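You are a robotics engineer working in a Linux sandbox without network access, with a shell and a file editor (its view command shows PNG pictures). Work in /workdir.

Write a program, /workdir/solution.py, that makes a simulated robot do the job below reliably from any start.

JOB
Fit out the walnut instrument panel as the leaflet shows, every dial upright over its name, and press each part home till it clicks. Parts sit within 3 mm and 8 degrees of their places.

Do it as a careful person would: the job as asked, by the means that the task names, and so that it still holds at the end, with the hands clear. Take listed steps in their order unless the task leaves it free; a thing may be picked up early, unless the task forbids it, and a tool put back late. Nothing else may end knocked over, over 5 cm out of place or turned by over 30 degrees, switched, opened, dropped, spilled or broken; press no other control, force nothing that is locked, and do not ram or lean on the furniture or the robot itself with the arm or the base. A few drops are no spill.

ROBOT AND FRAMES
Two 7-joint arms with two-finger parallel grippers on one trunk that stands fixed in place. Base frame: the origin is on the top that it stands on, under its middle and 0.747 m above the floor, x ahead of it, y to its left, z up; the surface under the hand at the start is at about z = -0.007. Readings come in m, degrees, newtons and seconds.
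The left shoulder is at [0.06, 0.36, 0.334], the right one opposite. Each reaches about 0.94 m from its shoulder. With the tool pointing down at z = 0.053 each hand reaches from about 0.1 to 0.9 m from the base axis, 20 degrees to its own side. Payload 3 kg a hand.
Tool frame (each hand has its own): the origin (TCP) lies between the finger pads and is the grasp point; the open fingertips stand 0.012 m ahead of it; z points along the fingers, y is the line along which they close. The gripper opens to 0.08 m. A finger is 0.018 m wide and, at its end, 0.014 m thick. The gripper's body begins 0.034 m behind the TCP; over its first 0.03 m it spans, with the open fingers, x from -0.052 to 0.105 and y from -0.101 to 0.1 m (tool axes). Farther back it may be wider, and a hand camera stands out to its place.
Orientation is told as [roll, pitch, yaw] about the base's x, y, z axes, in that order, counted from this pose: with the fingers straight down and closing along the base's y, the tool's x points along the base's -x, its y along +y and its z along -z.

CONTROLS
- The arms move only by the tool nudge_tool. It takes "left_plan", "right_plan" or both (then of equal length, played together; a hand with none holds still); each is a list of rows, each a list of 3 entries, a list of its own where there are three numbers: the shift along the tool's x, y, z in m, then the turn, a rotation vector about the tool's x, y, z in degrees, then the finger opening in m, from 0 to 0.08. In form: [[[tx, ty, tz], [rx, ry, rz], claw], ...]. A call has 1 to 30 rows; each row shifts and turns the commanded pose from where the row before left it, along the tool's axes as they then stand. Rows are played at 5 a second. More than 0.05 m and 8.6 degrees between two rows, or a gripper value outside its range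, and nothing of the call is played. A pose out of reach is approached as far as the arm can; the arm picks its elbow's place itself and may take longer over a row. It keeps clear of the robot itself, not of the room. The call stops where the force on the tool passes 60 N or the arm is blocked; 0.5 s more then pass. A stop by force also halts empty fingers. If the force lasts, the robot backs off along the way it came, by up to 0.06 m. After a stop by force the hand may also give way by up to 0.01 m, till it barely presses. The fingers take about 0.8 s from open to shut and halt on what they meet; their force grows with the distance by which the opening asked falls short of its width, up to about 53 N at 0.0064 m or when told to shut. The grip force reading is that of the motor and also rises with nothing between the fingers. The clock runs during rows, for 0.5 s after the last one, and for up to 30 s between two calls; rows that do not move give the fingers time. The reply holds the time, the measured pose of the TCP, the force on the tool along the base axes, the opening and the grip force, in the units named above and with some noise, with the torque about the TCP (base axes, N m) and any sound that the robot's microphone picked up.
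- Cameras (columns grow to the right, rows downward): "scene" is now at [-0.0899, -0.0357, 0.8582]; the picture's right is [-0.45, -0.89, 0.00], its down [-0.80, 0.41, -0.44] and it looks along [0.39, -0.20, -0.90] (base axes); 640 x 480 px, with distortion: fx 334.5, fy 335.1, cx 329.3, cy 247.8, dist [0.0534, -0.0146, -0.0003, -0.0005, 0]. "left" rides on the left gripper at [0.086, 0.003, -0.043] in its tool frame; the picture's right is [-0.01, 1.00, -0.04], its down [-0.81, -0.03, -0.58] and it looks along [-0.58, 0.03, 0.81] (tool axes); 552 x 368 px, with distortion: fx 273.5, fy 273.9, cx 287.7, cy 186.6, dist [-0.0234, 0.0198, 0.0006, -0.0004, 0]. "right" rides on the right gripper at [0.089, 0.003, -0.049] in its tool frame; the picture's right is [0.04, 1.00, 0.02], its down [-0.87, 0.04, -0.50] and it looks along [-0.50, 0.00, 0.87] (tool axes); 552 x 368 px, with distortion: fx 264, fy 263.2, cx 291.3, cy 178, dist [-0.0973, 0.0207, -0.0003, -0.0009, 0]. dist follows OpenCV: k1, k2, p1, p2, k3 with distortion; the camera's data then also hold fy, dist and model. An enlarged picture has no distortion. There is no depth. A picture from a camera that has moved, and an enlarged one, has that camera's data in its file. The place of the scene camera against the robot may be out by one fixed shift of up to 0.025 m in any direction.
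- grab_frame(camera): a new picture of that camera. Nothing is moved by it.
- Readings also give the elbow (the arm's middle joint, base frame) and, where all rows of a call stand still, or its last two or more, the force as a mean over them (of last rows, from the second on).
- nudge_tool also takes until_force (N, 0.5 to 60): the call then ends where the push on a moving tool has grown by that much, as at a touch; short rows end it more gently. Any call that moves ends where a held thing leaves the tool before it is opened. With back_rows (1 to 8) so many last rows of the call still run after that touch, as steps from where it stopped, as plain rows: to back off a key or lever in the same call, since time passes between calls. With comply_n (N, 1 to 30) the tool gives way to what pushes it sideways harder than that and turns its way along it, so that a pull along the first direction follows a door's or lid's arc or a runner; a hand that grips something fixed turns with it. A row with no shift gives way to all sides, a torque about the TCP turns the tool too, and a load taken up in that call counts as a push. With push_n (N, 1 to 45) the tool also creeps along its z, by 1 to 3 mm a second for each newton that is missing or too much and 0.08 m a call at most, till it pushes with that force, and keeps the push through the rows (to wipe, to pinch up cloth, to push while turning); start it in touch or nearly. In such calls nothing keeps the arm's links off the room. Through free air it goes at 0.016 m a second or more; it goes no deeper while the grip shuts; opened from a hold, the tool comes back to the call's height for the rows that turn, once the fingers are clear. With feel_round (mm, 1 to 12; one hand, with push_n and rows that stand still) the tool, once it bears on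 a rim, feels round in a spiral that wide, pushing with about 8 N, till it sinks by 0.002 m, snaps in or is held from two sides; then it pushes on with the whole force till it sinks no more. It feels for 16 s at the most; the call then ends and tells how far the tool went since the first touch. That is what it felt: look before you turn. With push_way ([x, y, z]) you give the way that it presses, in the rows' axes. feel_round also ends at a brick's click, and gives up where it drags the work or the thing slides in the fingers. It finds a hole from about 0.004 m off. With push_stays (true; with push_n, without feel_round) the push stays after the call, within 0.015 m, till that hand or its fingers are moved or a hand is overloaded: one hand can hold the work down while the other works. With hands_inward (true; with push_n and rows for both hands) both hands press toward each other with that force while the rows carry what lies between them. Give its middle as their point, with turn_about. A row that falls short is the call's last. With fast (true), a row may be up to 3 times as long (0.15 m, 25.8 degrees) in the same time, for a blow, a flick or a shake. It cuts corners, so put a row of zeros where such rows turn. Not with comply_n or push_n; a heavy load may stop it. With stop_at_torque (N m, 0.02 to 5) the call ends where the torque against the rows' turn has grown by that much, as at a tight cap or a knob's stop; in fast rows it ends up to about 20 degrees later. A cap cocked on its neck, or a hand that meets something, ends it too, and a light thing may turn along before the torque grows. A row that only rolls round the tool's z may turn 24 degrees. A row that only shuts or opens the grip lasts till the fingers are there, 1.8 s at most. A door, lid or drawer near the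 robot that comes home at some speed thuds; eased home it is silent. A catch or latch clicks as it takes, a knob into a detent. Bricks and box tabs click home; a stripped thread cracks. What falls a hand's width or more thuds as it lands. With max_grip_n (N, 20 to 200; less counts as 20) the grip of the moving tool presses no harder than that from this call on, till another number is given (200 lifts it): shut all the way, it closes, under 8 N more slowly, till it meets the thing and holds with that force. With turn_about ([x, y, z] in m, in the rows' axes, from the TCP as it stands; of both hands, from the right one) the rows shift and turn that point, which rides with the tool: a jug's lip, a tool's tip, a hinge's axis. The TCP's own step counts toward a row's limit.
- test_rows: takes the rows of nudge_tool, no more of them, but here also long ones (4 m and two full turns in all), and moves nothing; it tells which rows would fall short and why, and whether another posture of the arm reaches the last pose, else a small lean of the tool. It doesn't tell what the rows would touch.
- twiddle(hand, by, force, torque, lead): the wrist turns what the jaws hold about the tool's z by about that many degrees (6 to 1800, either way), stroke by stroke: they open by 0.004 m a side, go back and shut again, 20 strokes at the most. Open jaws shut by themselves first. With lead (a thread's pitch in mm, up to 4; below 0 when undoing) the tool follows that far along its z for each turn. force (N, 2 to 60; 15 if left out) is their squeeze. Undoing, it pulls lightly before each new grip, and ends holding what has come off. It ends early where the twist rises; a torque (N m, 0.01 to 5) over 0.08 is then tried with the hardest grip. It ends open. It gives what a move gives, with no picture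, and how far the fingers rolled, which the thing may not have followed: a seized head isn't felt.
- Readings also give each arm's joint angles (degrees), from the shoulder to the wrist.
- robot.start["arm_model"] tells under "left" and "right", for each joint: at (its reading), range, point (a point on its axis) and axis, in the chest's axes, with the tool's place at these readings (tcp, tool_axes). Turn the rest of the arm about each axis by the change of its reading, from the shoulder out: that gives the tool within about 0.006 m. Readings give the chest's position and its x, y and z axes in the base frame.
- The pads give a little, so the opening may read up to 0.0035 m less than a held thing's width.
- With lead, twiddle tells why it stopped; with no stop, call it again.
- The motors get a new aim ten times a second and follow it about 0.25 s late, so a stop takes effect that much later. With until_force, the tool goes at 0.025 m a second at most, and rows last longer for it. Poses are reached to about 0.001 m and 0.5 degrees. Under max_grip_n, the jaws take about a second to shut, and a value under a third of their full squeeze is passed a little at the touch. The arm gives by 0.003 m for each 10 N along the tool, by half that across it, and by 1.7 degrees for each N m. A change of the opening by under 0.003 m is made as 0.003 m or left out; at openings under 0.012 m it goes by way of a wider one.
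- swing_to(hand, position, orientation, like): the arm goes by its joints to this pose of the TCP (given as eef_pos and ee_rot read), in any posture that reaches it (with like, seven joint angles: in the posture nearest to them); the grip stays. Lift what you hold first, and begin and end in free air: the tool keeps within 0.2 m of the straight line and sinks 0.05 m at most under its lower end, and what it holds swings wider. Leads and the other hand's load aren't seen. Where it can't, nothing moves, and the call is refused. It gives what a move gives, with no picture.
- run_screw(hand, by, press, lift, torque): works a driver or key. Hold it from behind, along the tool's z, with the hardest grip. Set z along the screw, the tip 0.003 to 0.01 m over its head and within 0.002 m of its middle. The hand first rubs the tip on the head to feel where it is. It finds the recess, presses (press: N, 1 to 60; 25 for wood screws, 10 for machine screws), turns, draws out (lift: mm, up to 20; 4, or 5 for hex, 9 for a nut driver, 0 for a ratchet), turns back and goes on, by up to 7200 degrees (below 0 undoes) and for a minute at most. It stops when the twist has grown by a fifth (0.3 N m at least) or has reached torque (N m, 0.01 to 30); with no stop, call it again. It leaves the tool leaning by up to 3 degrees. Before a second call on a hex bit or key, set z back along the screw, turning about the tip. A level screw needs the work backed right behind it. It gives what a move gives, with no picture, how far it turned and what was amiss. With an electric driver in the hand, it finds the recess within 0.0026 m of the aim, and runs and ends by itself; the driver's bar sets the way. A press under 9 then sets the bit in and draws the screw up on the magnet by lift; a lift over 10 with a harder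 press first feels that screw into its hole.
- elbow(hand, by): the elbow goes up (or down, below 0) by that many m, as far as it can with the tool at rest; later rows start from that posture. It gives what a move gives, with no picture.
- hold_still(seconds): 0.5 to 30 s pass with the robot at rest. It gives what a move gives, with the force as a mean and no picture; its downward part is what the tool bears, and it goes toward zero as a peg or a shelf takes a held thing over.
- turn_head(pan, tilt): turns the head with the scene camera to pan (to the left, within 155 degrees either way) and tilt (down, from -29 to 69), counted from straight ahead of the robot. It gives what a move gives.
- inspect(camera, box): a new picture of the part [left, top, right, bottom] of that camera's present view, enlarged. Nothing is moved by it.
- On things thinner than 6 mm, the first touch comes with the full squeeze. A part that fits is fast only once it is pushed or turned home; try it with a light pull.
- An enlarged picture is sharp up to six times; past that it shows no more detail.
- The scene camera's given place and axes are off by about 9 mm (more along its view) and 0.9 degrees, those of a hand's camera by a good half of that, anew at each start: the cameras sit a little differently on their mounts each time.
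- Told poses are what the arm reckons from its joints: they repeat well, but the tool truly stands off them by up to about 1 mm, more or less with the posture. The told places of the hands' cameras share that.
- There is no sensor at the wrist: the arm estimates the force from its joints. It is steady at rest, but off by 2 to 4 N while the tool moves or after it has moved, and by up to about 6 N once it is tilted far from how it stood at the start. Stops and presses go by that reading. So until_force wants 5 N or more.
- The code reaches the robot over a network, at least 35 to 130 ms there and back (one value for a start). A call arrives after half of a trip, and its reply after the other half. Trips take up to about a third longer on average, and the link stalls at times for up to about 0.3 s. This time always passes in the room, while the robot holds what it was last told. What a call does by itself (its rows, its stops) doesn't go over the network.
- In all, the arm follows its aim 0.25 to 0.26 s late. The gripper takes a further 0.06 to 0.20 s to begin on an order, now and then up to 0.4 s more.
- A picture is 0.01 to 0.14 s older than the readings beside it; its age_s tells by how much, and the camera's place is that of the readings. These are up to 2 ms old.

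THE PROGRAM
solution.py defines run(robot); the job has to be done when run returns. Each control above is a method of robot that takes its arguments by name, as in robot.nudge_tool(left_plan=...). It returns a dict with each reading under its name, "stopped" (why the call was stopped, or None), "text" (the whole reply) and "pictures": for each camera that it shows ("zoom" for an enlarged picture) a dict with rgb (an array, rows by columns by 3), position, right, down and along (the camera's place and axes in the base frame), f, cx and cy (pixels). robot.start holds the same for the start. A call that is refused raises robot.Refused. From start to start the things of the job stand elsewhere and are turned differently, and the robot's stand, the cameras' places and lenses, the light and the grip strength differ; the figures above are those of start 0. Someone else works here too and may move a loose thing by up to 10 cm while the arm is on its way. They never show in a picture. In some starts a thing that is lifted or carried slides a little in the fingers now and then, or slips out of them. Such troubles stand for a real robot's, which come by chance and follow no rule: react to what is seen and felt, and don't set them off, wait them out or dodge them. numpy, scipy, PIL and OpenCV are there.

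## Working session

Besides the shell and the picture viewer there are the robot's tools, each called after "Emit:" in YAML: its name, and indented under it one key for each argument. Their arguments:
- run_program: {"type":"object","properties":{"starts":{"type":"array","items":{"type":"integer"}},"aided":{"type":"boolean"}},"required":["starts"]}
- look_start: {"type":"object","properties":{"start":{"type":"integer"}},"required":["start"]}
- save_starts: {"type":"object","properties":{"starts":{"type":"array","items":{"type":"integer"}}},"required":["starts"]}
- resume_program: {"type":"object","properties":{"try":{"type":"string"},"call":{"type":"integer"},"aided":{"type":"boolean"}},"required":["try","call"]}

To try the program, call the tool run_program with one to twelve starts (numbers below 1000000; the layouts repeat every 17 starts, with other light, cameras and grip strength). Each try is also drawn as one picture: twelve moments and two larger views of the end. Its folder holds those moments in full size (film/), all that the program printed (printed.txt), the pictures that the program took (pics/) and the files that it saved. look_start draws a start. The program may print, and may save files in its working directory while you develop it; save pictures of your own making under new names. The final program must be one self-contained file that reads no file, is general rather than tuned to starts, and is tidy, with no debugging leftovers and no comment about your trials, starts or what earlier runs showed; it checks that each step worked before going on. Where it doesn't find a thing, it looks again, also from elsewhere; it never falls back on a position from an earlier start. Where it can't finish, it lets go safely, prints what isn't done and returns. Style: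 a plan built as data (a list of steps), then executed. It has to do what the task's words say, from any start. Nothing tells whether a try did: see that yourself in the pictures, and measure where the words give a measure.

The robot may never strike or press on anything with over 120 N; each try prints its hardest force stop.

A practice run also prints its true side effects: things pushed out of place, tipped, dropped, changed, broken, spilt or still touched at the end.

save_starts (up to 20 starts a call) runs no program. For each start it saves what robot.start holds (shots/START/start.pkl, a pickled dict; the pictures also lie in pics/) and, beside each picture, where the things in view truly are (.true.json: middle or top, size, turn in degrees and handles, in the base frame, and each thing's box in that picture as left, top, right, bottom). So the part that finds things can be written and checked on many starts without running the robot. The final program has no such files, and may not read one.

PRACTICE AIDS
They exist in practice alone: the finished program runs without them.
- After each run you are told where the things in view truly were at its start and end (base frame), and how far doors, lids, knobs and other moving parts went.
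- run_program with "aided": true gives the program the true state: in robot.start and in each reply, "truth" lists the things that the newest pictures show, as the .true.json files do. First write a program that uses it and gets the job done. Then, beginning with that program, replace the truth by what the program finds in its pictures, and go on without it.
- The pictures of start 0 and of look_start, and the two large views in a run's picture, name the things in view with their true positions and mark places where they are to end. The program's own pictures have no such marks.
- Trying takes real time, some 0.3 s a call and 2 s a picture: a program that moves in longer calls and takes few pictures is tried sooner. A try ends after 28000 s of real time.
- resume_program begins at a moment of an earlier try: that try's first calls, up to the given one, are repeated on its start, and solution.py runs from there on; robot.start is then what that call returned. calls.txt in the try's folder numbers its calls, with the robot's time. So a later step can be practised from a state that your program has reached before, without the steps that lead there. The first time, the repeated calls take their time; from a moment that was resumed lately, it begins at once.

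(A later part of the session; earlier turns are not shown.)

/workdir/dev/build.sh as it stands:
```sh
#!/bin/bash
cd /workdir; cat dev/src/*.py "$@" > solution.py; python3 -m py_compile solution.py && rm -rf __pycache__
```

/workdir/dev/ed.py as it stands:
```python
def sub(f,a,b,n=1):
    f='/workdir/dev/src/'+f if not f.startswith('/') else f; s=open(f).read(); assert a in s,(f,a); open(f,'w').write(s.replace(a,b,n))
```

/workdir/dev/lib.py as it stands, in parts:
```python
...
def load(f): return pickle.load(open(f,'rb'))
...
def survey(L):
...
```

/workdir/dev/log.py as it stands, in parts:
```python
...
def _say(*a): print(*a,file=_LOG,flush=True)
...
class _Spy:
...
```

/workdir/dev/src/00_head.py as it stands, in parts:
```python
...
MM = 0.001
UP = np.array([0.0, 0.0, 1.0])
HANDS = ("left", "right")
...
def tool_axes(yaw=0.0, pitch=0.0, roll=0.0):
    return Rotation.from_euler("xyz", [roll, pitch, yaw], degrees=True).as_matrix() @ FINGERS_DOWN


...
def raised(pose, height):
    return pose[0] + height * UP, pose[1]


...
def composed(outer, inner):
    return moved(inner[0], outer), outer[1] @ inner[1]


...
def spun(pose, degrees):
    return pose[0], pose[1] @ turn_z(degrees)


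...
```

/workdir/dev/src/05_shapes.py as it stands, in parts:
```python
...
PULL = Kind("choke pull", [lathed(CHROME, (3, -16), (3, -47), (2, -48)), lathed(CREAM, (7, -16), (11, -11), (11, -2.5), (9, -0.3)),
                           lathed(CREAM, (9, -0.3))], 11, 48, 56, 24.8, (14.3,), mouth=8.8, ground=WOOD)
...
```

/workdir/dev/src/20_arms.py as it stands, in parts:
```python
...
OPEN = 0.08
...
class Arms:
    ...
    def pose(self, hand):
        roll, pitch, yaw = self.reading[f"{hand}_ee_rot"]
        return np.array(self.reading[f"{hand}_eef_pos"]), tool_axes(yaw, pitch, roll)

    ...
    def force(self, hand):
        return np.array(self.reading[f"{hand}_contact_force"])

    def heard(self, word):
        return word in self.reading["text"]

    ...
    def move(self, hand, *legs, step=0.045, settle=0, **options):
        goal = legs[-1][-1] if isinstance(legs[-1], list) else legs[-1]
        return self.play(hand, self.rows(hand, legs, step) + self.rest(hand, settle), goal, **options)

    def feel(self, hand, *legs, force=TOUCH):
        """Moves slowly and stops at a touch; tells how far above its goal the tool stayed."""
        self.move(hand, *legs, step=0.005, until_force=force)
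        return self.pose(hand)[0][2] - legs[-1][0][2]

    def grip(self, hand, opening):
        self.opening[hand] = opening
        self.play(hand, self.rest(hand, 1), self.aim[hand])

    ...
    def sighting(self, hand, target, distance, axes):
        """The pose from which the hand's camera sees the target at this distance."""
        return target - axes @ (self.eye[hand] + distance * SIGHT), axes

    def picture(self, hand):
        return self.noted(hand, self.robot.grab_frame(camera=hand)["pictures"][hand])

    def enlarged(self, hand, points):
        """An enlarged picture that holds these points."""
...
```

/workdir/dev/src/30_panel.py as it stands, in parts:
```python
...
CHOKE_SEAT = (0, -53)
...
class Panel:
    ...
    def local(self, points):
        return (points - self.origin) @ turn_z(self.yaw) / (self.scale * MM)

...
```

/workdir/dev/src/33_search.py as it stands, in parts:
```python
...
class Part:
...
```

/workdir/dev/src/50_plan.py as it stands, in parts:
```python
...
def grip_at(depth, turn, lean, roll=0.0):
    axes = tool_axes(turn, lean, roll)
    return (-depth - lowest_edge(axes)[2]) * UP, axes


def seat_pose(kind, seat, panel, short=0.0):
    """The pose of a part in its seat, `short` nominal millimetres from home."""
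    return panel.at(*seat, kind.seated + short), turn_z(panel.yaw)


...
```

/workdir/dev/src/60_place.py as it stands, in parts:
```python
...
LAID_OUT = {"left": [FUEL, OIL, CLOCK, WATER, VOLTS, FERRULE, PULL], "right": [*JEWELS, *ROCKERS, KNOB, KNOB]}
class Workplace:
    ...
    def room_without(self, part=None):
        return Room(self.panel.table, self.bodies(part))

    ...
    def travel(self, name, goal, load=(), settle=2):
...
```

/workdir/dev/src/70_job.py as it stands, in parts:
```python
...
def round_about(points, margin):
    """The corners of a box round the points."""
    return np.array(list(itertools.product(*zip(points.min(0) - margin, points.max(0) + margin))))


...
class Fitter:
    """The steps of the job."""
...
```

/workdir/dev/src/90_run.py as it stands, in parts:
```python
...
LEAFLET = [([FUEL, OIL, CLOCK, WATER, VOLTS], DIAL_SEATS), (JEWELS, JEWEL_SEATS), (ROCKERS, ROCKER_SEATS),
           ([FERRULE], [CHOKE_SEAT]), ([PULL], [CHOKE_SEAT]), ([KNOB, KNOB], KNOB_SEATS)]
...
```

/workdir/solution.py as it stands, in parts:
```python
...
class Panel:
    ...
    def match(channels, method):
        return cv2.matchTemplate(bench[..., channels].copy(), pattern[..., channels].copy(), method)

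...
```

View /workdir/v/a.png

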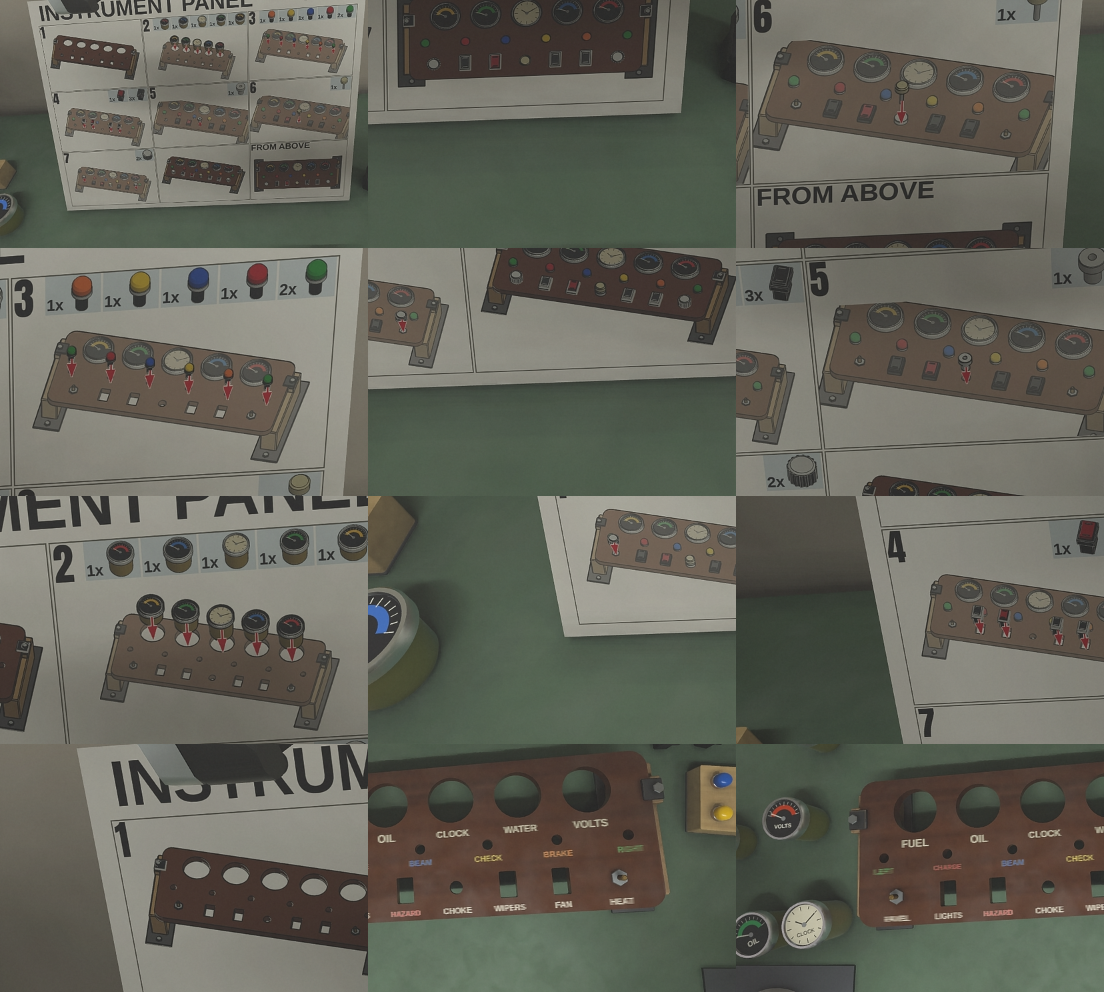

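```bash
cd /workdir && cat > dev/resume.py <<'E'

# ======== dev resume helper
KINDS={k.name:k for ks in LAID_OUT.values() for k in ks}
def restored(robot,folder,fitted=True):
    d=pickle.load(open(f'/workdir/runs/{folder}/survey.pkl','rb'))
    F=Fitter(robot); W=F.place
    W.panel=Panel(**d['panel']); F.arms.mount.update(d['mounts']); W.fixtures=d['fixtures']
    W.loose=[Part(KINDS[n],p) for n,p in d['loose']]
    if fitted:
        W.loose=[]
        for kinds,seats in LEAFLET:
            for k,s in zip(kinds,seats): W.fitted[k,s]=Part(k,seat_pose(k,s,W.panel))
    W.room=W.room_without()
    return F,W,F.arms
E
cat > dev/x9.py <<'E'
def run(robot):
    F,W,A=restored(robot,'024_start2'); P=W.panel; h='left'
    home=seat_pose(PULL,CHOKE_SEAT,P); ims=[]
    def side():
        A.opening[h]=OPEN
        W.travel(h,A.sighting(h,home[0]-0.012*UP,0.2,tool_axes(-30,-30)))
        ims.append(A.enlarged(h,round_about(home[0][None]-0.012*UP,0.015)).rgb)
    side()
    g=composed(home,grip_at(13.5*P.scale*MM,0,8))
    A.opening[h]=0.03; W.travel(h,raised(g,0.02)); A.feel(h,g); A.grip(h,0)
    for k in range(4): A.move(h,raised(A.aim[h],0.0012))
    _say('down, turning')
    A.move(h,raised(g,-0.005),step=0.002)
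    for k in range(10): A.move(h,raised(composed(spun(home,6*k+6),grip_at(13.5*P.scale*MM,0,8)),-0.006))
    A.move(h,raised(A.pose(h),0.005)); A.grip(h,0.03); A.move(h,raised(A.pose(h),0.03))
    side()
    cv2.imwrite('side.png',np.hstack(ims)[::-1,::-1,::-1])
E
dev/build.sh dev/log.py dev/resume.py dev/x9.py; tail -2 runs/024_start2/calls.txt | cut -c1-100
```

```text
451 815.2 s nudge_tool
452 819.5 s nudge_tool
```

Emit:
resume_program:
  try: "024_start2"
  call: 452
  aided: true

```text
start 2: the program crashed; ended at 820 s after 0 calls; force stops 1, the hardest at 84 N; side effects: none; picture: runs/025_start2/film.png
truly, at the start (base frame, m): cream choke pull middle [0.537, 0.379, 0.027], turned 19.0 degrees; fuel gauge middle [0.318, 0.433, 0.016], turned -60.0 degrees; oil gauge middle [0.204, 0.362, 0.02], turned -64.0 degrees; dash clock middle [0.216, 0.291, 0.023], turned -72.0 degrees; water gauge middle [0.463, 0.321, 0.018], turned -100.0 degrees; volt gauge middle [0.34, 0.331, 0.021], turned -87.0 degrees; green warning jewel middle [0.325, -0.323, 0.021], turned -152.0 degrees; red warning jewel middle [0.362, -0.327, 0.021], turned 54.0 degrees; blue warning jewel middle [0.367, -0.285, 0.021], turned 19.0 degrees; yellow warning jewel middle [0.33, -0.281, 0.021], turned -29.0 degrees; orange warning jewel middle [0.358, -0.368, 0.021], turned -35.0 degrees; green warning jewel middle [0.321, -0.364, 0.021], turned -143.0 degrees; black dash rocker middle [0.431, -0.242, 0.013], turned -91.0 degrees; red dash rocker middle [0.431, -0.293, 0.013], turned -107.0 degrees; black dash rocker middle [0.422, -0.362, 0.013], turned -61.0 degrees; black dash rocker middle [0.522, -0.253, 0.013], turned -118.0 degrees
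truly, at the end (base frame, m): cream choke pull middle [0.255, 0.012, 0.064], turned 20.0 degrees; fuel gauge middle [0.341, 0.158, 0.053], turned -86.0 degrees; oil gauge middle [0.344, 0.087, 0.05], turned -85.0 degrees; dash clock middle [0.347, 0.016, 0.046], turned -87.0 degrees; water gauge middle [0.35, -0.054, 0.051], turned -88.0 degrees; volt gauge middle [0.354, -0.125, 0.048], turned -88.0 degrees; green warning jewel middle [0.305, -0.163, 0.06], turned -152.0 degrees; red warning jewel middle [0.292, 0.12, 0.06], turned 25.0 degrees; blue warning jewel middle [0.295, 0.049, 0.06], turned 49.0 degrees; yellow warning jewel middle [0.299, -0.021, 0.06], turned -29.0 degrees; orange warning jewel middle [0.302, -0.092, 0.06], turned -34.0 degrees; green warning jewel middle [0.289, 0.191, 0.06], turned -148.0 degrees; black dash rocker middle [0.257, -0.041, 0.059], turned -87.0 degrees; red dash rocker middle [0.253, 0.065, 0.059], turned -87.0 degrees; black dash rocker middle [0.25, 0.118, 0.059], turned -88.0 degrees; black dash rocker middle [0.26, -0.094, 0.059], turned -88.0 degrees
Traceback (most recent call last):
  File "solution.py", line 1729, in run
    F,W,A=restored(robot,'024_start2'); P=W.panel; h='left'
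          ~~~~~~~~^^^^^^^^^^^^^^^^^^^^
  File "solution.py", line 1719, in restored
    F=Fitter(robot); W=F.place
  File "solution.py", line 1569, in __init__
    self.arms = Arms(robot)
                ~~~~^^^^^^^
  File "solution.py", line 1678, in <lambda>
    Arms.__init__=lambda A,r: _old_arms(A,_Spy(r))
                              ~~~~~~~~~^^^^^^^^^^^
  File "solution.py", line 461, in __init__
    self.eye[hand] = (robot.start["pictures"][hand]["position"] - position) @ axes
                      ~~~~~~~~~~~~~~~~~~~~~~~^^^^^^
KeyError: 'left'
```

```bash
cd /workdir && python3 - <<'E'
exec(open('dev/ed.py').read())
sub('/workdir/dev/resume.py',"    F=Fitter(robot); W=F.place","""    robot=_Spy(robot); robot.start=dict(robot._r.start,arm_model=d['start']['arm_model'],pictures={h:robot.grab_frame(camera=h)['pictures'][h] for h in HANDS})
    F=Fitter(robot); W=F.place""")
E
dev/build.sh dev/log.py dev/resume.py dev/x9.py
```

```text
(no output)
```

Emit:
resume_program:
  try: "024_start2"
  call: 452
  aided: true

```text
start 2: the program ran to its end; ended at 857 s after 27 calls; force stops 0; side effects: none; picture: runs/026_start2/film.png
truly, at the start (base frame, m): cream choke pull middle [0.537, 0.379, 0.027], turned 19.0 degrees; fuel gauge middle [0.318, 0.433, 0.016], turned -60.0 degrees; oil gauge middle [0.204, 0.362, 0.02], turned -64.0 degrees; dash clock middle [0.216, 0.291, 0.023], turned -72.0 degrees; water gauge middle [0.463, 0.321, 0.018], turned -100.0 degrees; volt gauge middle [0.34, 0.331, 0.021], turned -87.0 degrees; green warning jewel middle [0.325, -0.323, 0.021], turned -152.0 degrees; red warning jewel middle [0.362, -0.327, 0.021], turned 54.0 degrees; blue warning jewel middle [0.367, -0.285, 0.021],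 turned 19.0 degrees; yellow warning jewel middle [0.33, -0.281, 0.021], turned -29.0 degrees; orange warning jewel middle [0.358, -0.368, 0.021], turned -35.0 degrees; green warning jewel middle [0.321, -0.364, 0.021], turned -143.0 degrees; black dash rocker middle [0.431, -0.242, 0.013], turned -91.0 degrees; red dash rocker middle [0.431, -0.293, 0.013], turned -107.0 degrees; black dash rocker middle [0.422, -0.362, 0.013], turned -61.0 degrees; black dash rocker middle [0.522, -0.253, 0.013], turned -118.0 degrees
truly, at the end (base frame, m): cream choke pull middle [0.255, 0.012, 0.064], turned 74.0 degrees; fuel gauge middle [0.341, 0.158, 0.053], turned -86.0 degrees; oil gauge middle [0.344, 0.087, 0.05], turned -85.0 degrees; dash clock middle [0.347, 0.016, 0.046], turned -87.0 degrees; water gauge middle [0.35, -0.054, 0.051], turned -88.0 degrees; volt gauge middle [0.354, -0.125, 0.048], turned -88.0 degrees; green warning jewel middle [0.305, -0.163, 0.06], turned -152.0 degrees; red warning jewel middle [0.292, 0.12, 0.06], turned 25.0 degrees; blue warning jewel middle [0.295, 0.049, 0.06], turned 49.0 degrees; yellow warning jewel middle [0.299, -0.021, 0.06], turned -29.0 degrees; orange warning jewel middle [0.302, -0.092, 0.06], turned -34.0 degrees; green warning jewel middle [0.289, 0.191, 0.06], turned -148.0 degrees; black dash rocker middle [0.257, -0.041, 0.059], turned -87.0 degrees; red dash rocker middle [0.253, 0.065, 0.059], turned -87.0 degrees; black dash rocker middle [0.25, 0.118, 0.059], turned -88.0 degrees; black dash rocker middle [0.26, -0.094, 0.059], turned -88.0 degrees
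```

```bash
cd /workdir && cut -c1-160 runs/026_start2/log.txt | sed "s/{'stops so far': '1, the hardest at 84 N'//"
```

```text
   825.7 l n22 [206.3 42.1 198.0] [-30 -30 0] e[0.5 -0.1 -0.6] F[-1 -2 1] w80.1/0   }
   830.8 l n21 [254.1 12.4 105.9] [-87 8 0] e[-0.3 0.3 -0.0] F[0 -2 -0] w30.4/0   }
   832.5 l n5 [254.3 12.1 86.4] [-87 8 0] e[-0.1 -0.0 0.5] F[-1 -1 -1] w30.4/0 {'until_force': 8.0}  }
   833.7 l n1 [254.5 11.9 86.5] [-87 8 0] e[0.1 -0.2 0.3] F[-0 -1 0] w19.0/40   }
   834.5 l n1 [254.8 12.0 87.5] [-87 8 0] e[0.4 -0.0 -0.0] F[-1 -1 -0] w19.0/41   }
   835.4 l n1 [254.7 12.0 88.4] [-87 8 0] e[0.1 -0.0 -0.3] F[-1 -1 -0] w19.0/41   }
   836.2 l n1 [254.8 12.2 89.7] [-87 8 -0] e[0.1 0.2 -0.1] F[-2 -0 -0] w19.0/41   }
   837.0 l n1 [254.7 12.0 90.6] [-87 8 -0] e[-0.0 -0.1 -0.3] F[-2 0 -1] w19.0/41   }
down, turning
   838.9 l n6 [254.7 11.8 86.5] [-87 8 -0] e[0.3 -0.3 5.6] F[-2 2 16] w19.0/41   }
   839.9 l n2 [254.9 11.3 86.3] [-81 8 0] e[0.5 -0.8 6.4] F[-2 8 40] w19.2/41   }
   840.9 l n2 [255.4 10.5 83.0] [-75 8 0] e[1.0 -1.6 3.1] F[-3 9 47] w19.5/41   }
   842.0 l n2 [255.7 11.0 78.0] [-69 8 -0] e[1.3 -1.1 -1.9] F[2 4 40] w20.3/41   }
   843.0 l n2 [255.8 11.1 78.0] [-63 8 0] e[1.4 -1.0 -1.9] F[5 -2 33] w20.3/41   }
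   844.0 l n2 [255.7 11.4 77.9] [-57 8 0] e[1.3 -0.7 -2.0] F[5 -3 30] w20.3/41   }
   845.1 l n2 [255.6 11.3 78.0] [-52 8 0] e[1.2 -0.8 -1.9] F[9 -4 27] w20.3/41   }
   846.1 l n2 [255.8 11.5 78.0] [-45 8 -0] e[1.4 -0.6 -1.9] F[12 -7 22] w20.0/41   }
   847.1 l n2 [255.8 11.6 78.0] [-39 8 -0] e[1.4 -0.5 -1.9] F[13 -10 19] w20.0/41   }
   848.2 l n2 [255.9 11.7 78.0] [-33 8 0] e[1.5 -0.4 -1.9] F[18 -10 14] w20.0/41   }
   849.2 l n2 [255.6 12.0 78.0] [-27 8 0] e[1.2 -0.1 -1.9] F[20 -13 8] w20.0/42   }
   850.0 l n1 [255.5 12.0 78.0] [-27 8 0] e[-0.1 0.0 -5.0] F[19 -15 -4] w20.0/41   }
   851.5 l n1 [255.6 12.0 78.0] [-27 8 0] e[0.1 0.0 0.0] F[-1 -1 -2] w30.2/0   }
   852.5 l n2 [248.1 17.5 105.0] [-27 9 1] e[-7.5 5.5 -3.0] F[-1 -2 -2] w30.2/0   }
   856.6 l n17 [206.5 42.2 199.4] [-30 -30 -0] e[0.7 -0.0 0.8] F[-2 -1 1] w79.8/0   }
```

View /workdir/runs/026_start2/side.png

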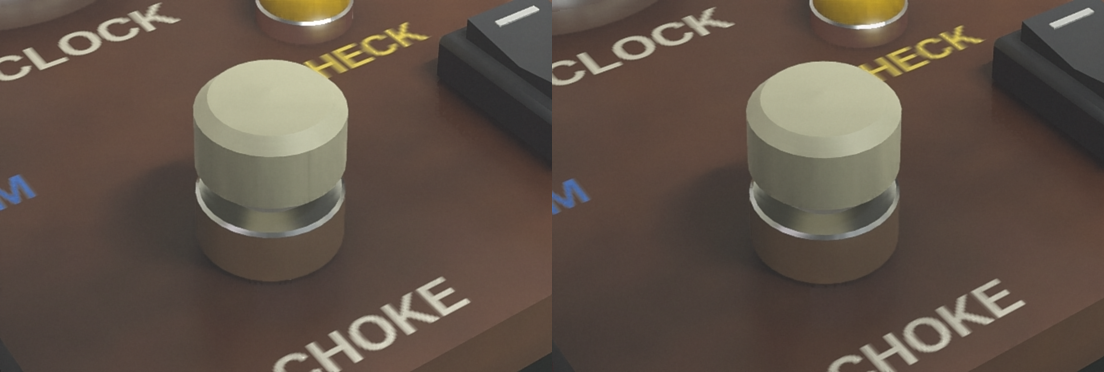

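```bash
cd /workdir && cat > dev/press.py <<'E'
import re,sys,math
for d in sys.argv[1:]:
    print(d); stage=''; out=''
    for l in open(f'runs/{d}/log.txt'):
        n=lambda k: list(map(float,re.findall(r'\[([^\]]*)\]',l)[k].split()))
        if l.startswith('adjust'): pz=n(0)[2]; sc=float(l.split('] ')[1].split()[1])
        if l.startswith('=='): name=l[3:].split(' (')[0]
        elif re.match(r'  \w',l):
            if stage=='press': print(out)
            stage=l.strip(); out='  %-14s'%name
        elif stage=='press' and re.match(r'   \d',l):
            lean=math.radians(abs(n(1)[1])); 
            if 'until_force' in l: on=True; L=lean; out+=' lean %2.0f:'%n(1)[1]
            if '_force' in l or (':' in out and n(3)[2]>7) or 'snap' in l:
                out+=' %.1f/%d%s'%((n(0)[2]-12*math.cos(L)-9*math.sin(L)-pz)/sc,n(3)[2],'S' if 'snap' in l else '')
    print(out)
E
python3 dev/press.py 023_start2 024_start2 024_start0; grep -n "pull" dev/x5.py dev/x4.py dev/x6.py 2>/dev/null | cut -c1-220; grep -n "pull" runs/017*/solution.py | cut -c1-250
```

```text
023_start2
  fuel gauge     lean 23: 11.1/2 10.9/12 10.1/22S
  clock          lean 35: 10.7/1S
  water gauge    lean  8: 11.0/0 10.9/9 10.7/21 10.2/29S
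  oil gauge      lean -22: 11.5/3 11.3/12 11.1/23 10.2/31S
  green jewel    lean 30: 14.2/3S
  red jewel      lean 16: 14.5/2S
  blue jewel     lean  8: 14.8/1S
  yellow jewel   lean  0: 14.7/-2S
  orange jewel   lean 16: 14.3/2S
  green jewel    lean -8: 15.3/2 15.0/10 13.8/20S
  black rocker   lean 23: 14.2/3 12.9/8S
  red rocker     lean  0: 13.2/0S
  black rocker   lean -0: 14.7/2 14.3/13 13.1/25S
  black rocker   lean  0: 14.2/2S
  choke ferrule  lean  8: 10.8/0 10.4/15 8.9/32S
  choke pull     lean  8: 25.2/1 25.1/28 24.8/37 24.6/46
  knob           lean 16: 22.6/1 22.5/11 22.3/22 22.1/32 21.1/38S
  knob           lean 16: 22.5/2 22.3/14 22.0/30 21.0/40S
024_start2
  fuel gauge     lean 23: 11.7/0 11.4/13 10.6/22S
  clock          lean 35: 11.8/4 11.4/13 10.6/23S
  water gauge    lean  0: 12.0/1 11.9/8 11.8/19 10.6/27S
  volts gauge    lean 23: 11.8/1 11.5/11 10.3/17S
  oil gauge      lean 45: 11.9/4 11.6/14 10.6/24S
  green jewel    lean 30: 14.6/4S
  red jewel      lean 16: 15.9/4 15.4/12 14.6/20S
  blue jewel     lean  8: 15.4/2S
  yellow jewel   lean  0: 14.6/1
  orange jewel   lean 16: 15.1/2S
  green jewel    lean -0: 15.8/2 15.4/10 14.6/16S
  black rocker   lean 23: 13.7/2S
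  red rocker     lean  0: 15.0/2 14.6/13 13.5/20S
  black rocker   lean -0: 15.0/2 14.7/13 13.3/22S
  black rocker   lean  0: 14.1/1S
  choke ferrule  lean  8: 11.0/1 10.8/12 10.7/24 10.2/34 9.4/43S
  choke pull     lean  8: 25.7/0 25.7/12 25.4/25 25.4/33 25.2/47 25.2/49 25.2/47 25.2/50 24.7/53
  knob           lean 16: 23.0/3 22.8/13 22.7/21 22.5/30 22.3/38 21.3/46S
  knob           lean 16: 22.8/3 22.6/15 22.5/29 21.3/38S
024_start0
  fuel gauge     lean  0: 11.3/5 10.1/11S
  oil gauge      lean -0: 11.4/2 11.2/10 10.3/15S
  clock          lean  0: 11.6/3 11.4/9 11.3/18 10.3/24S
  water gauge    lean 16: 10.5/0S
  volts gauge    lean 16: 10.8/0S
  green jewel    lean 16: 14.0/2
  red jewel      lean  8: 14.1/-1S
  blue jewel     lean -22: 14.4/-1S
  yellow jewel   lean 35: 14.9/0S
  orange jewel   lean 30: 15.4/1 14.7/14 13.9/26S
  green jewel    lean 30: 14.9/1S
  black rocker   lean  8: 14.4/1 14.1/14 14.0/29 13.1/41S
  red rocker     lean 23: 14.5/-1 14.3/13 14.2/28 13.0/42S
  black rocker   lean 45: 14.2/2 14.0/18 13.8/33 12.9/45S
  choke ferrule  lean 23: 10.3/2 10.2/10 10.1/20 10.0/28 9.9/36 9.1/46S
  choke pull     lean  8: 25.1/2 25.0/10 25.0/18 24.9/27 24.8/38 24.8/43 24.8/46 24.8/50 24.7/51
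  knob           lean -8: 22.5/0 22.3/10 22.3/20 21.7/29 21.1/39S
  knob           lean 45: 22.4/2 22.2/18 22.1/35 20.9/47S
dev/x5.py:8:          ('panel','left',(-76,-8),0,-90,0),('gauge','left',DIAL_SEATS[1],10,-90,0.038),('pull','left',CHOKE_SEAT,26,-90,0)):
dev/x6.py:9:    J=[('left',[('fuel',(0.318,0.433,0.035),.034),('oil',(0.204,0.362,0.042),.034),('clock',(0.216,0.291,0.049),.034),('volts',(0.34,0.331,0.046),.034),('water',(0.463,0.321,0.038),.034),('pull',(0.537,0.379,
689:          ('pull','left',(0.537,0.379),56,12,0,CHOKE_SEAT,44,90,0.04),
715:        A.move(h,(P.at(*seat,24 if name in('knob','pull') else 14)+0.012*UP,ax),step=0.004,until_force=8); say('down',h,ref)
```

```bash
cd /workdir && cat > dev/x9.py <<'E'
def run(robot):
    F,W,A=restored(robot,'024_start2'); P=W.panel; h='left'
    home=seat_pose(PULL,CHOKE_SEAT,P); ims=[]
    def G(a,z): return raised(composed(spun(home,a),grip_at(12*P.scale*MM,0,0)),z)
    A.opening[h]=0.03; W.travel(h,G(-40,0.02))
    for r in range(4):
        A.move(h,G(-40,0.001)); A.grip(h,0); o=''
        for a in range(-40,51,10):
            A.move(h,G(a,0.005)); s=A.heard('snap')
            A.move(h,G(a,-0.002),step=0.002); o+=' %.1f/%d%s'%(P.local(A.pose(h)[0])[2],A.force(h)[2],'S' if s or A.heard('snap') else '')
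            A.move(h,G(a,0.005))
        print(o); A.move(h,G(50,0.001)); A.grip(h,0.03)
    A.move(h,G(50,0.03))
    A.opening[h]=OPEN
    W.travel(h,A.sighting(h,home[0]-0.012*UP+0.0,0.22,tool_axes(-50,-50)))
    ims.append(A.enlarged(h,round_about(home[0][None]-0.012*UP,0.015)).rgb); ims.append(A.picture(h).rgb)
    cv2.imwrite('side.png',np.hstack([i[:368] for i in ims])[::-1,::-1,::-1])
E
dev/build.sh dev/log.py dev/resume.py dev/x9.py
```

```text
(no output)
```

Emit:
resume_program:
  try: "024_start2"
  call: 452
  aided: true

```text
start 2: the program crashed; ended at 999 s after 141 calls; force stops 0; side effects: none; picture: runs/027_start2/film.png
truly, at the start (base frame, m): cream choke pull middle [0.537, 0.379, 0.027], turned 19.0 degrees; fuel gauge middle [0.318, 0.433, 0.016], turned -60.0 degrees; oil gauge middle [0.204, 0.362, 0.02], turned -64.0 degrees; dash clock middle [0.216, 0.291, 0.023], turned -72.0 degrees; water gauge middle [0.463, 0.321, 0.018], turned -100.0 degrees; volt gauge middle [0.34, 0.331, 0.021], turned -87.0 degrees; green warning jewel middle [0.325, -0.323, 0.021], turned -152.0 degrees; red warning jewel middle [0.362, -0.327, 0.021], turned 54.0 degrees; blue warning jewel middle [0.367, -0.285, 0.021], turned 19.0 degrees; yellow warning jewel middle [0.33, -0.281, 0.021], turned -29.0 degrees; orange warning jewel middle [0.358, -0.368, 0.021], turned -35.0 degrees; green warning jewel middle [0.321, -0.364, 0.021], turned -143.0 degrees; black dash rocker middle [0.431, -0.242, 0.013], turned -91.0 degrees; red dash rocker middle [0.431, -0.293, 0.013], turned -107.0 degrees; black dash rocker middle [0.422, -0.362, 0.013], turned -61.0 degrees; black dash rocker middle [0.522, -0.253, 0.013], turned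 -118.0 degrees
truly, at the end (base frame, m): cream choke pull middle [0.255, 0.012, 0.064], turned -114.0 degrees; fuel gauge middle [0.341, 0.158, 0.053], turned -86.0 degrees; oil gauge middle [0.344, 0.087, 0.05], turned -85.0 degrees; dash clock middle [0.347, 0.016, 0.046], turned -87.0 degrees; water gauge middle [0.35, -0.054, 0.051], turned -88.0 degrees; volt gauge middle [0.354, -0.125, 0.048], turned -88.0 degrees; green warning jewel middle [0.305, -0.163, 0.06], turned -152.0 degrees; red warning jewel middle [0.292, 0.12, 0.06], turned 25.0 degrees; blue warning jewel middle [0.295, 0.049, 0.06], turned 49.0 degrees; yellow warning jewel middle [0.299, -0.021, 0.06], turned -29.0 degrees; orange warning jewel middle [0.302, -0.092, 0.06], turned -34.0 degrees; green warning jewel middle [0.289, 0.191, 0.06], turned -148.0 degrees; black dash rocker middle [0.257, -0.041, 0.059], turned -87.0 degrees; red dash rocker middle [0.253, 0.065, 0.059], turned -87.0 degrees; black dash rocker middle [0.25, 0.118, 0.059], turned -88.0 degrees; black dash rocker middle [0.26, -0.094, 0.059], turned -88.0 degrees
 26.7/11 26.4/12 26.5/11 26.5/13 26.4/12 26.4/8 27.0/9 26.7/6 26.9/6 27.2/5
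 27.7/12 27.6/10 27.6/10 27.6/13 27.9/14 27.9/24 27.8/20 27.6/22 27.6/17 27.7/17
 24.8/0 26.0/3 27.3/8 26.9/5 27.5/13 28.5/12 26.4/13 30.5/14 25.0/14 28.6/5
 28.1/10 25.5/5 27.8/7 27.0/11 27.5/7 24.8/3 26.8/6 26.7/8 24.3/2 24.0/-1
Traceback (most recent call last):
  File "solution.py", line 1743, in run
    W.travel(h,A.sighting(h,home[0]-0.012*UP+0.0,0.22,tool_axes(-50,-50)))
    ~~~~~~~~^^^^^^^^^^^^^^^^^^^^^^^^^^^^^^^^^^^^^^^^^^^^^^^^^^^^^^^^^^^^^^
  File "solution.py", line 1305, in travel
    raise Trouble(f"the {name} hand did not get through: {arms.reading['stopped'] or 'out of reach'}")
<run_path>.Trouble: the left hand did not get through: out of reach
```

View /workdir/runs/027_start2/side.png

```text
The path /workdir/runs/027_start2/side.png does not exist. Please provide a valid path.
```

```bash
cd /workdir && grep -c heard runs/027_start2/log.txt; cut -c1-190 runs/027_start2/log.txt | sed "s/{'stops so far': '1, the hardest at 84 N'}//" | sed -n '22,28p;66,84p;130,145p'
```

```text
0
   850.5 l n3 [254.8 12.2 91.0] [-67 0 0] e[0.4 0.1 -0.2] F[9 -8 -2] w19.0/41   
   852.2 l n5 [254.7 12.0 87.4] [-67 0 0] e[0.3 -0.1 3.2] F[6 -7 9] w19.0/41   
   853.0 l n1 [254.7 12.0 87.4] [-67 0 0] e[0.3 -0.1 -3.8] F[10 -12 -4] w19.0/41   
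   854.2 l n3 [254.9 12.5 90.9] [-58 -0 -0] e[0.5 0.4 -0.3] F[12 -13 -7] w19.0/42   
   855.9 l n5 [255.0 12.4 87.1] [-57 -0 -0] e[0.6 0.3 2.9] F[12 -8 7] w19.0/41   
   856.7 l n1 [255.0 12.2 88.4] [-57 -0 -0] e[0.6 0.1 -2.8] F[15 -15 -10] w19.0/41   
   857.9 l n3 [254.6 12.1 90.8] [-48 0 -0] e[0.2 -0.0 -0.4] F[13 -9 -8] w19.0/41   
   905.3 l n4 [254.5 12.2 88.1] [-37 0 0] e[0.1 0.1 3.9] F[5 0 18] w19.2/41   
   906.1 l n1 [254.6 12.3 88.0] [-37 0 -0] e[0.2 0.2 -3.2] F[7 -0 6] w19.2/41   
   907.0 l n1 [254.5 12.3 88.1] [-37 -0 0] e[0.1 0.2 0.9] F[6 -0 7] w19.2/41   
   908.4 l n1 [254.5 12.4 88.0] [-37 -0 0] e[0.0 0.2 0.4] F[-2 -1 -1] w30.2/0   
   911.7 l n13 [251.3 12.3 84.6] [-128 -0 -0] e[-3.1 0.2 -2.6] F[-1 -1 -2] w30.2/0   
   912.7 l n1 [253.0 10.9 85.5] [-128 -0 0] e[1.7 -1.4 0.9] F[3 -5 -0] w19.2/41   
   913.5 l n1 [253.0 11.1 90.6] [-127 -0 0] e[-1.4 -1.0 -0.6] F[-1 -8 -2] w19.2/41   
   915.1 l n5 [253.2 11.0 85.4] [-127 0 -0] e[-1.2 -1.1 1.2] F[-3 -7 0] w19.2/41   
   916.0 l n1 [253.2 11.2 90.4] [-127 -0 0] e[-1.2 -0.9 -0.8] F[-3 -11 -5] w19.2/41   
   917.2 l n3 [253.8 11.0 91.2] [-118 -0 -0] e[-0.6 -1.1 0.0] F[-5 -10 -3] w19.2/41   
   918.8 l n5 [253.9 11.1 86.5] [-117 -0 -0] e[-0.5 -1.0 2.3] F[-7 -12 4] w19.2/41   
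   919.6 l n1 [254.0 11.4 89.2] [-117 -0 0] e[-0.4 -0.7 -2.0] F[-6 -15 -4] w19.2/41   
   920.9 l n3 [254.6 11.6 90.7] [-107 -0 -0] e[0.2 -0.5 -0.5] F[-6 -13 -4] w19.2/41   
   922.5 l n5 [254.2 11.3 87.7] [-107 0 -0] e[-0.2 -0.8 3.5] F[-7 -12 9] w19.2/41   
   923.3 l n1 [254.1 11.3 87.7] [-107 0 -0] e[-0.3 -0.8 -3.5] F[-4 -16 -4] w19.2/41   
   924.5 l n3 [254.5 11.5 89.3] [-98 -0 0] e[0.1 -0.6 -1.9] F[-2 -25 -15] w19.2/41   
   926.2 l n5 [254.9 11.6 87.3] [-97 -0 0] e[0.5 -0.5 3.1] F[-8 -19 5] w19.2/41   
   927.0 l n1 [254.9 11.7 89.0] [-97 0 0] e[0.5 -0.4 -2.2] F[-4 -22 -9] w19.0/41   
   928.3 l n3 [255.1 11.7 90.6] [-88 0 0] e[0.7 -0.4 -0.6] F[-2 -24 -6] w19.0/41   
   986.3 l n3 [254.1 11.7 91.6] [-47 0 0] e[-0.3 -0.4 0.4] F[-2 2 -1] w19.2/41   
   987.9 l n5 [254.3 11.9 84.9] [-47 0 0] e[-0.1 -0.2 0.7] F[0 4 2] w19.2/41   
   988.7 l n1 [254.2 11.6 90.8] [-47 0 0] e[-0.2 -0.5 -0.4] F[-1 1 0] w19.2/41   
   990.0 l n3 [254.4 11.7 91.6] [-37 0 0] e[-0.0 -0.4 0.4] F[-0 -1 -1] w19.2/41   
   991.6 l n5 [254.4 11.8 84.6] [-37 0 0] e[-0.0 -0.3 0.4] F[-1 -3 -1] w19.2/41   
   992.4 l n1 [254.2 11.7 90.8] [-37 0 0] e[-0.2 -0.4 -0.4] F[-1 -1 -2] w19.2/41   
   993.2 l n1 [254.2 11.8 87.2] [-38 0 -0] e[-0.2 -0.3 0.0] F[-0 -1 -2] w19.2/41   
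   994.2 l n1 [254.1 11.8 87.2] [-38 -0 0] e[-0.2 -0.2 0.0] F[-0 -1 -1] w30.4/0   
   995.3 l n2 [254.4 12.7 116.5] [-37 -0 0] e[-0.0 0.6 0.3] F[0 -1 -2] w30.4/0   
   999.0 l n20 [219.6 84.8 336.8] [-41 -36 -0] e[38.2 -17.0 159.1] F[-2 -2 -0] w80.1/0   {'left hand out of reach, approached as far as the arm can': 'row 11 (row 11: joint 4 at its end (1 i
!! TROUBLE the left hand did not get through: out of reach
```

```bash
cd /workdir && sed -n '684,728p' runs/017*/solution.py | cut -c1-230
```

```text
    for h in ('left','right'): f.park(h)
    jobs=[('gauge','left',(0.463,0.321),44,9,27,DIAL_SEATS[1],42,90,0.078),
          ('jewel','right',(0.367,-0.285),42,14,0,JEWEL_SEATS[3],18,0,0.034),
          ('rocker','right',(0.431,-0.242),33,10,0,ROCKER_SEATS[2],22,0,0.04),
          ('ferrule','left',(0.539,0.420),49,8,10.5,CHOKE_SEAT,18,90,0.04),
          ('pull','left',(0.537,0.379),56,12,0,CHOKE_SEAT,44,90,0.04),
          ('knob','right',(0.5096,-0.295),17.8,12,11.5,KNOB_SEATS[1],25,0,0.044)]
    for name,h,xy,top,depth,rad,seat,below,yaw,op in jobs:
        o='left' if h=='right' else 'right'
        yaw*=-SIDE[h]
        T=np.r_[xy,P.table+top*s*MM]
        A.opening[h]=op
        ax=tool_axes(yaw)
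        f.travel(h,(T+0.045*UP,ax))
        v=A.enlarged(h,T+cube*(0.035 if name=='gauge' else 0.02)); keep(name+'_0',v)
        if rad:
            px,share=Edges(v,1.5).centre(placed(circle(rad),T,np.eye(3),s),T,40)
            N=v.on_level(px,T[2]); print(name,'refined',((N-T)*1000).round(1),share); T=N
        G=T+(0.012-depth*s*MM)*UP
        A.move(h,(G,ax),step=0.02,settle=1); say('at',h,G)
        A.opening[h]=0; A.play(h,A.rest(h,1),(G,ax)); say('shut',h,G)
        keep(name+'_1',A.picture(h))
        A.move(h,(G+0.08*UP,ax),step=0.02); say('lift',h,G)
        if A.width(h)<0.005: return
        S=np.array([0.56,0,0.45]); f.travel(h,(S,tool_axes(36*SIDE[h])))
        f.travel(o,A.sighting(o,S-0.025*UP,0.24,tool_axes(36*SIDE[h],-66)))
        keep(name+'_2',A.enlarged(o,S-0.025*UP+cube*0.03)); out[name+'_tcp']=A.pose(h)
        f.park(o)
        H=P.at(*seat,below+depth+8)+0.012*UP; ax=tool_axes(yaw+(P.yaw+91 if name=='rocker' else 0))
        f.travel(h,(H,ax)); ref=P.at(*seat); say('over',h,ref)
        keep(name+'_3',A.picture(h))
        A.move(h,(P.at(*seat,24 if name in('knob','pull') else 14)+0.012*UP,ax),step=0.004,until_force=8); say('down',h,ref)
        log=[]
        for k in range(40):
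            A.reading=r=robot.nudge_tool(**{h+'_plan':[[[0,0,0.0015],[0,0,0],0]]})
            log.append('%.1f/%.0f%s'%((A.pose(h)[0]-ref)[2]*1000,A.force(h)[2],r.get('heard','')))
            if A.force(h)[2]>45 or r['stopped']: break
        print(' '.join(log)); say('end',h,ref)
        A.reading=robot.nudge_tool(**{h+'_plan':[[[0,0,-0.006],[0,0,0],0]]*2}); say('eased',h,ref)
        A.opening[h]=op; A.play(h,A.rest(h,1)); say('open',h,ref)
        A.move(h,raised(A.aim[h],0.045),step=0.02,settle=2)
        keep(name+'_4',A.enlarged(h,P.at(*seat,10)+cube*(0.035 if name=='gauge' else 0.02)))
        f.park(h)
```

```bash
cd /workdir && cat > dev/x9.py <<'E'
def run(robot):
    F,W,A=restored(robot,'024_start2'); P=W.panel; h='left'
    home=seat_pose(PULL,CHOKE_SEAT,P); ims=[]
    def G(a,z): return raised(composed(spun(home,a),grip_at(10*P.scale*MM,0,0)),z)
    A.opening[h]=0.03; W.travel(h,G(50,0.02))
    for r in range(5):
        A.move(h,G(50,0.0),settle=3); A.move(h,G(50,0.0)); A.grip(h,0); o=''
        for a in range(40,9,-10):
            A.move(h,G(a+10,0.003),G(a,0.003),G(a,-0.004),step=0.002); o+=' %.1f/%d%s'%(P.local(A.pose(h)[0])[2],A.force(h)[2],'S' if A.heard('snap') else '')
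            A.move(h,raised(A.aim[h],0.004))
        print(o); A.grip(h,0.03)
    A.move(h,G(10,0.03))
    A.opening[h]=OPEN
    W.travel(h,A.sighting(h,home[0]-0.012*UP+0.0,0.17,tool_axes(90,-45)))
    ims.append(A.enlarged(h,round_about(home[0][None]-0.012*UP,0.015)).rgb); ims.append(A.picture(h).rgb)
    cv2.imwrite('side.png',np.hstack([i[:368] for i in ims])[::-1,::-1,::-1])
E
dev/build.sh dev/log.py dev/resume.py dev/x9.py
```

```text
(no output)
```

Emit:
resume_program:
  try: "024_start2"
  call: 452
  aided: true

```text
start 2: the program ran to its end; ended at 936 s after 68 calls; force stops 0; side effects: none; picture: runs/028_start2/film.png
truly, at the start (base frame, m): cream choke pull middle [0.537, 0.379, 0.027], turned 19.0 degrees; fuel gauge middle [0.318, 0.433, 0.016], turned -60.0 degrees; oil gauge middle [0.204, 0.362, 0.02], turned -64.0 degrees; dash clock middle [0.216, 0.291, 0.023], turned -72.0 degrees; water gauge middle [0.463, 0.321, 0.018], turned -100.0 degrees; volt gauge middle [0.34, 0.331, 0.021], turned -87.0 degrees; green warning jewel middle [0.325, -0.323, 0.021], turned -152.0 degrees; red warning jewel middle [0.362, -0.327, 0.021], turned 54.0 degrees; blue warning jewel middle [0.367, -0.285, 0.021], turned 19.0 degrees; yellow warning jewel middle [0.33, -0.281, 0.021], turned -29.0 degrees; orange warning jewel middle [0.358, -0.368, 0.021], turned -35.0 degrees; green warning jewel middle [0.321, -0.364, 0.021], turned -143.0 degrees; black dash rocker middle [0.431, -0.242, 0.013], turned -91.0 degrees; red dash rocker middle [0.431, -0.293, 0.013], turned -107.0 degrees; black dash rocker middle [0.422, -0.362, 0.013], turned -61.0 degrees; black dash rocker middle [0.522, -0.253, 0.013], turned -118.0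 degrees
truly, at the end (base frame, m): cream choke pull middle [0.255, 0.012, 0.064], turned 180.0 degrees; fuel gauge middle [0.341, 0.158, 0.053], turned -86.0 degrees; oil gauge middle [0.344, 0.087, 0.05], turned -85.0 degrees; dash clock middle [0.347, 0.016, 0.046], turned -87.0 degrees; water gauge middle [0.35, -0.054, 0.051], turned -88.0 degrees; volt gauge middle [0.354, -0.125, 0.048], turned -88.0 degrees; green warning jewel middle [0.305, -0.163, 0.06], turned -152.0 degrees; red warning jewel middle [0.292, 0.12, 0.06], turned 25.0 degrees; blue warning jewel middle [0.295, 0.049, 0.06], turned 49.0 degrees; yellow warning jewel middle [0.299, -0.021, 0.06], turned -29.0 degrees; orange warning jewel middle [0.302, -0.092, 0.06], turned -34.0 degrees; green warning jewel middle [0.289, 0.191, 0.06], turned -148.0 degrees; black dash rocker middle [0.257, -0.041, 0.059], turned -87.0 degrees; red dash rocker middle [0.253, 0.065, 0.059], turned -87.0 degrees; black dash rocker middle [0.25, 0.118, 0.059], turned -88.0 degrees; black dash rocker middle [0.26, -0.094, 0.059], turned -88.0 degrees
 27.8/9 27.8/13 27.8/13 27.8/16
 27.3/10 27.4/12 27.3/13 27.3/12
 27.6/10 27.6/10 27.6/10 27.5/10
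 26.9/9 26.9/10 26.8/8 26.8/5
 28.2/9 28.1/12 28.1/14 28.1/16
```

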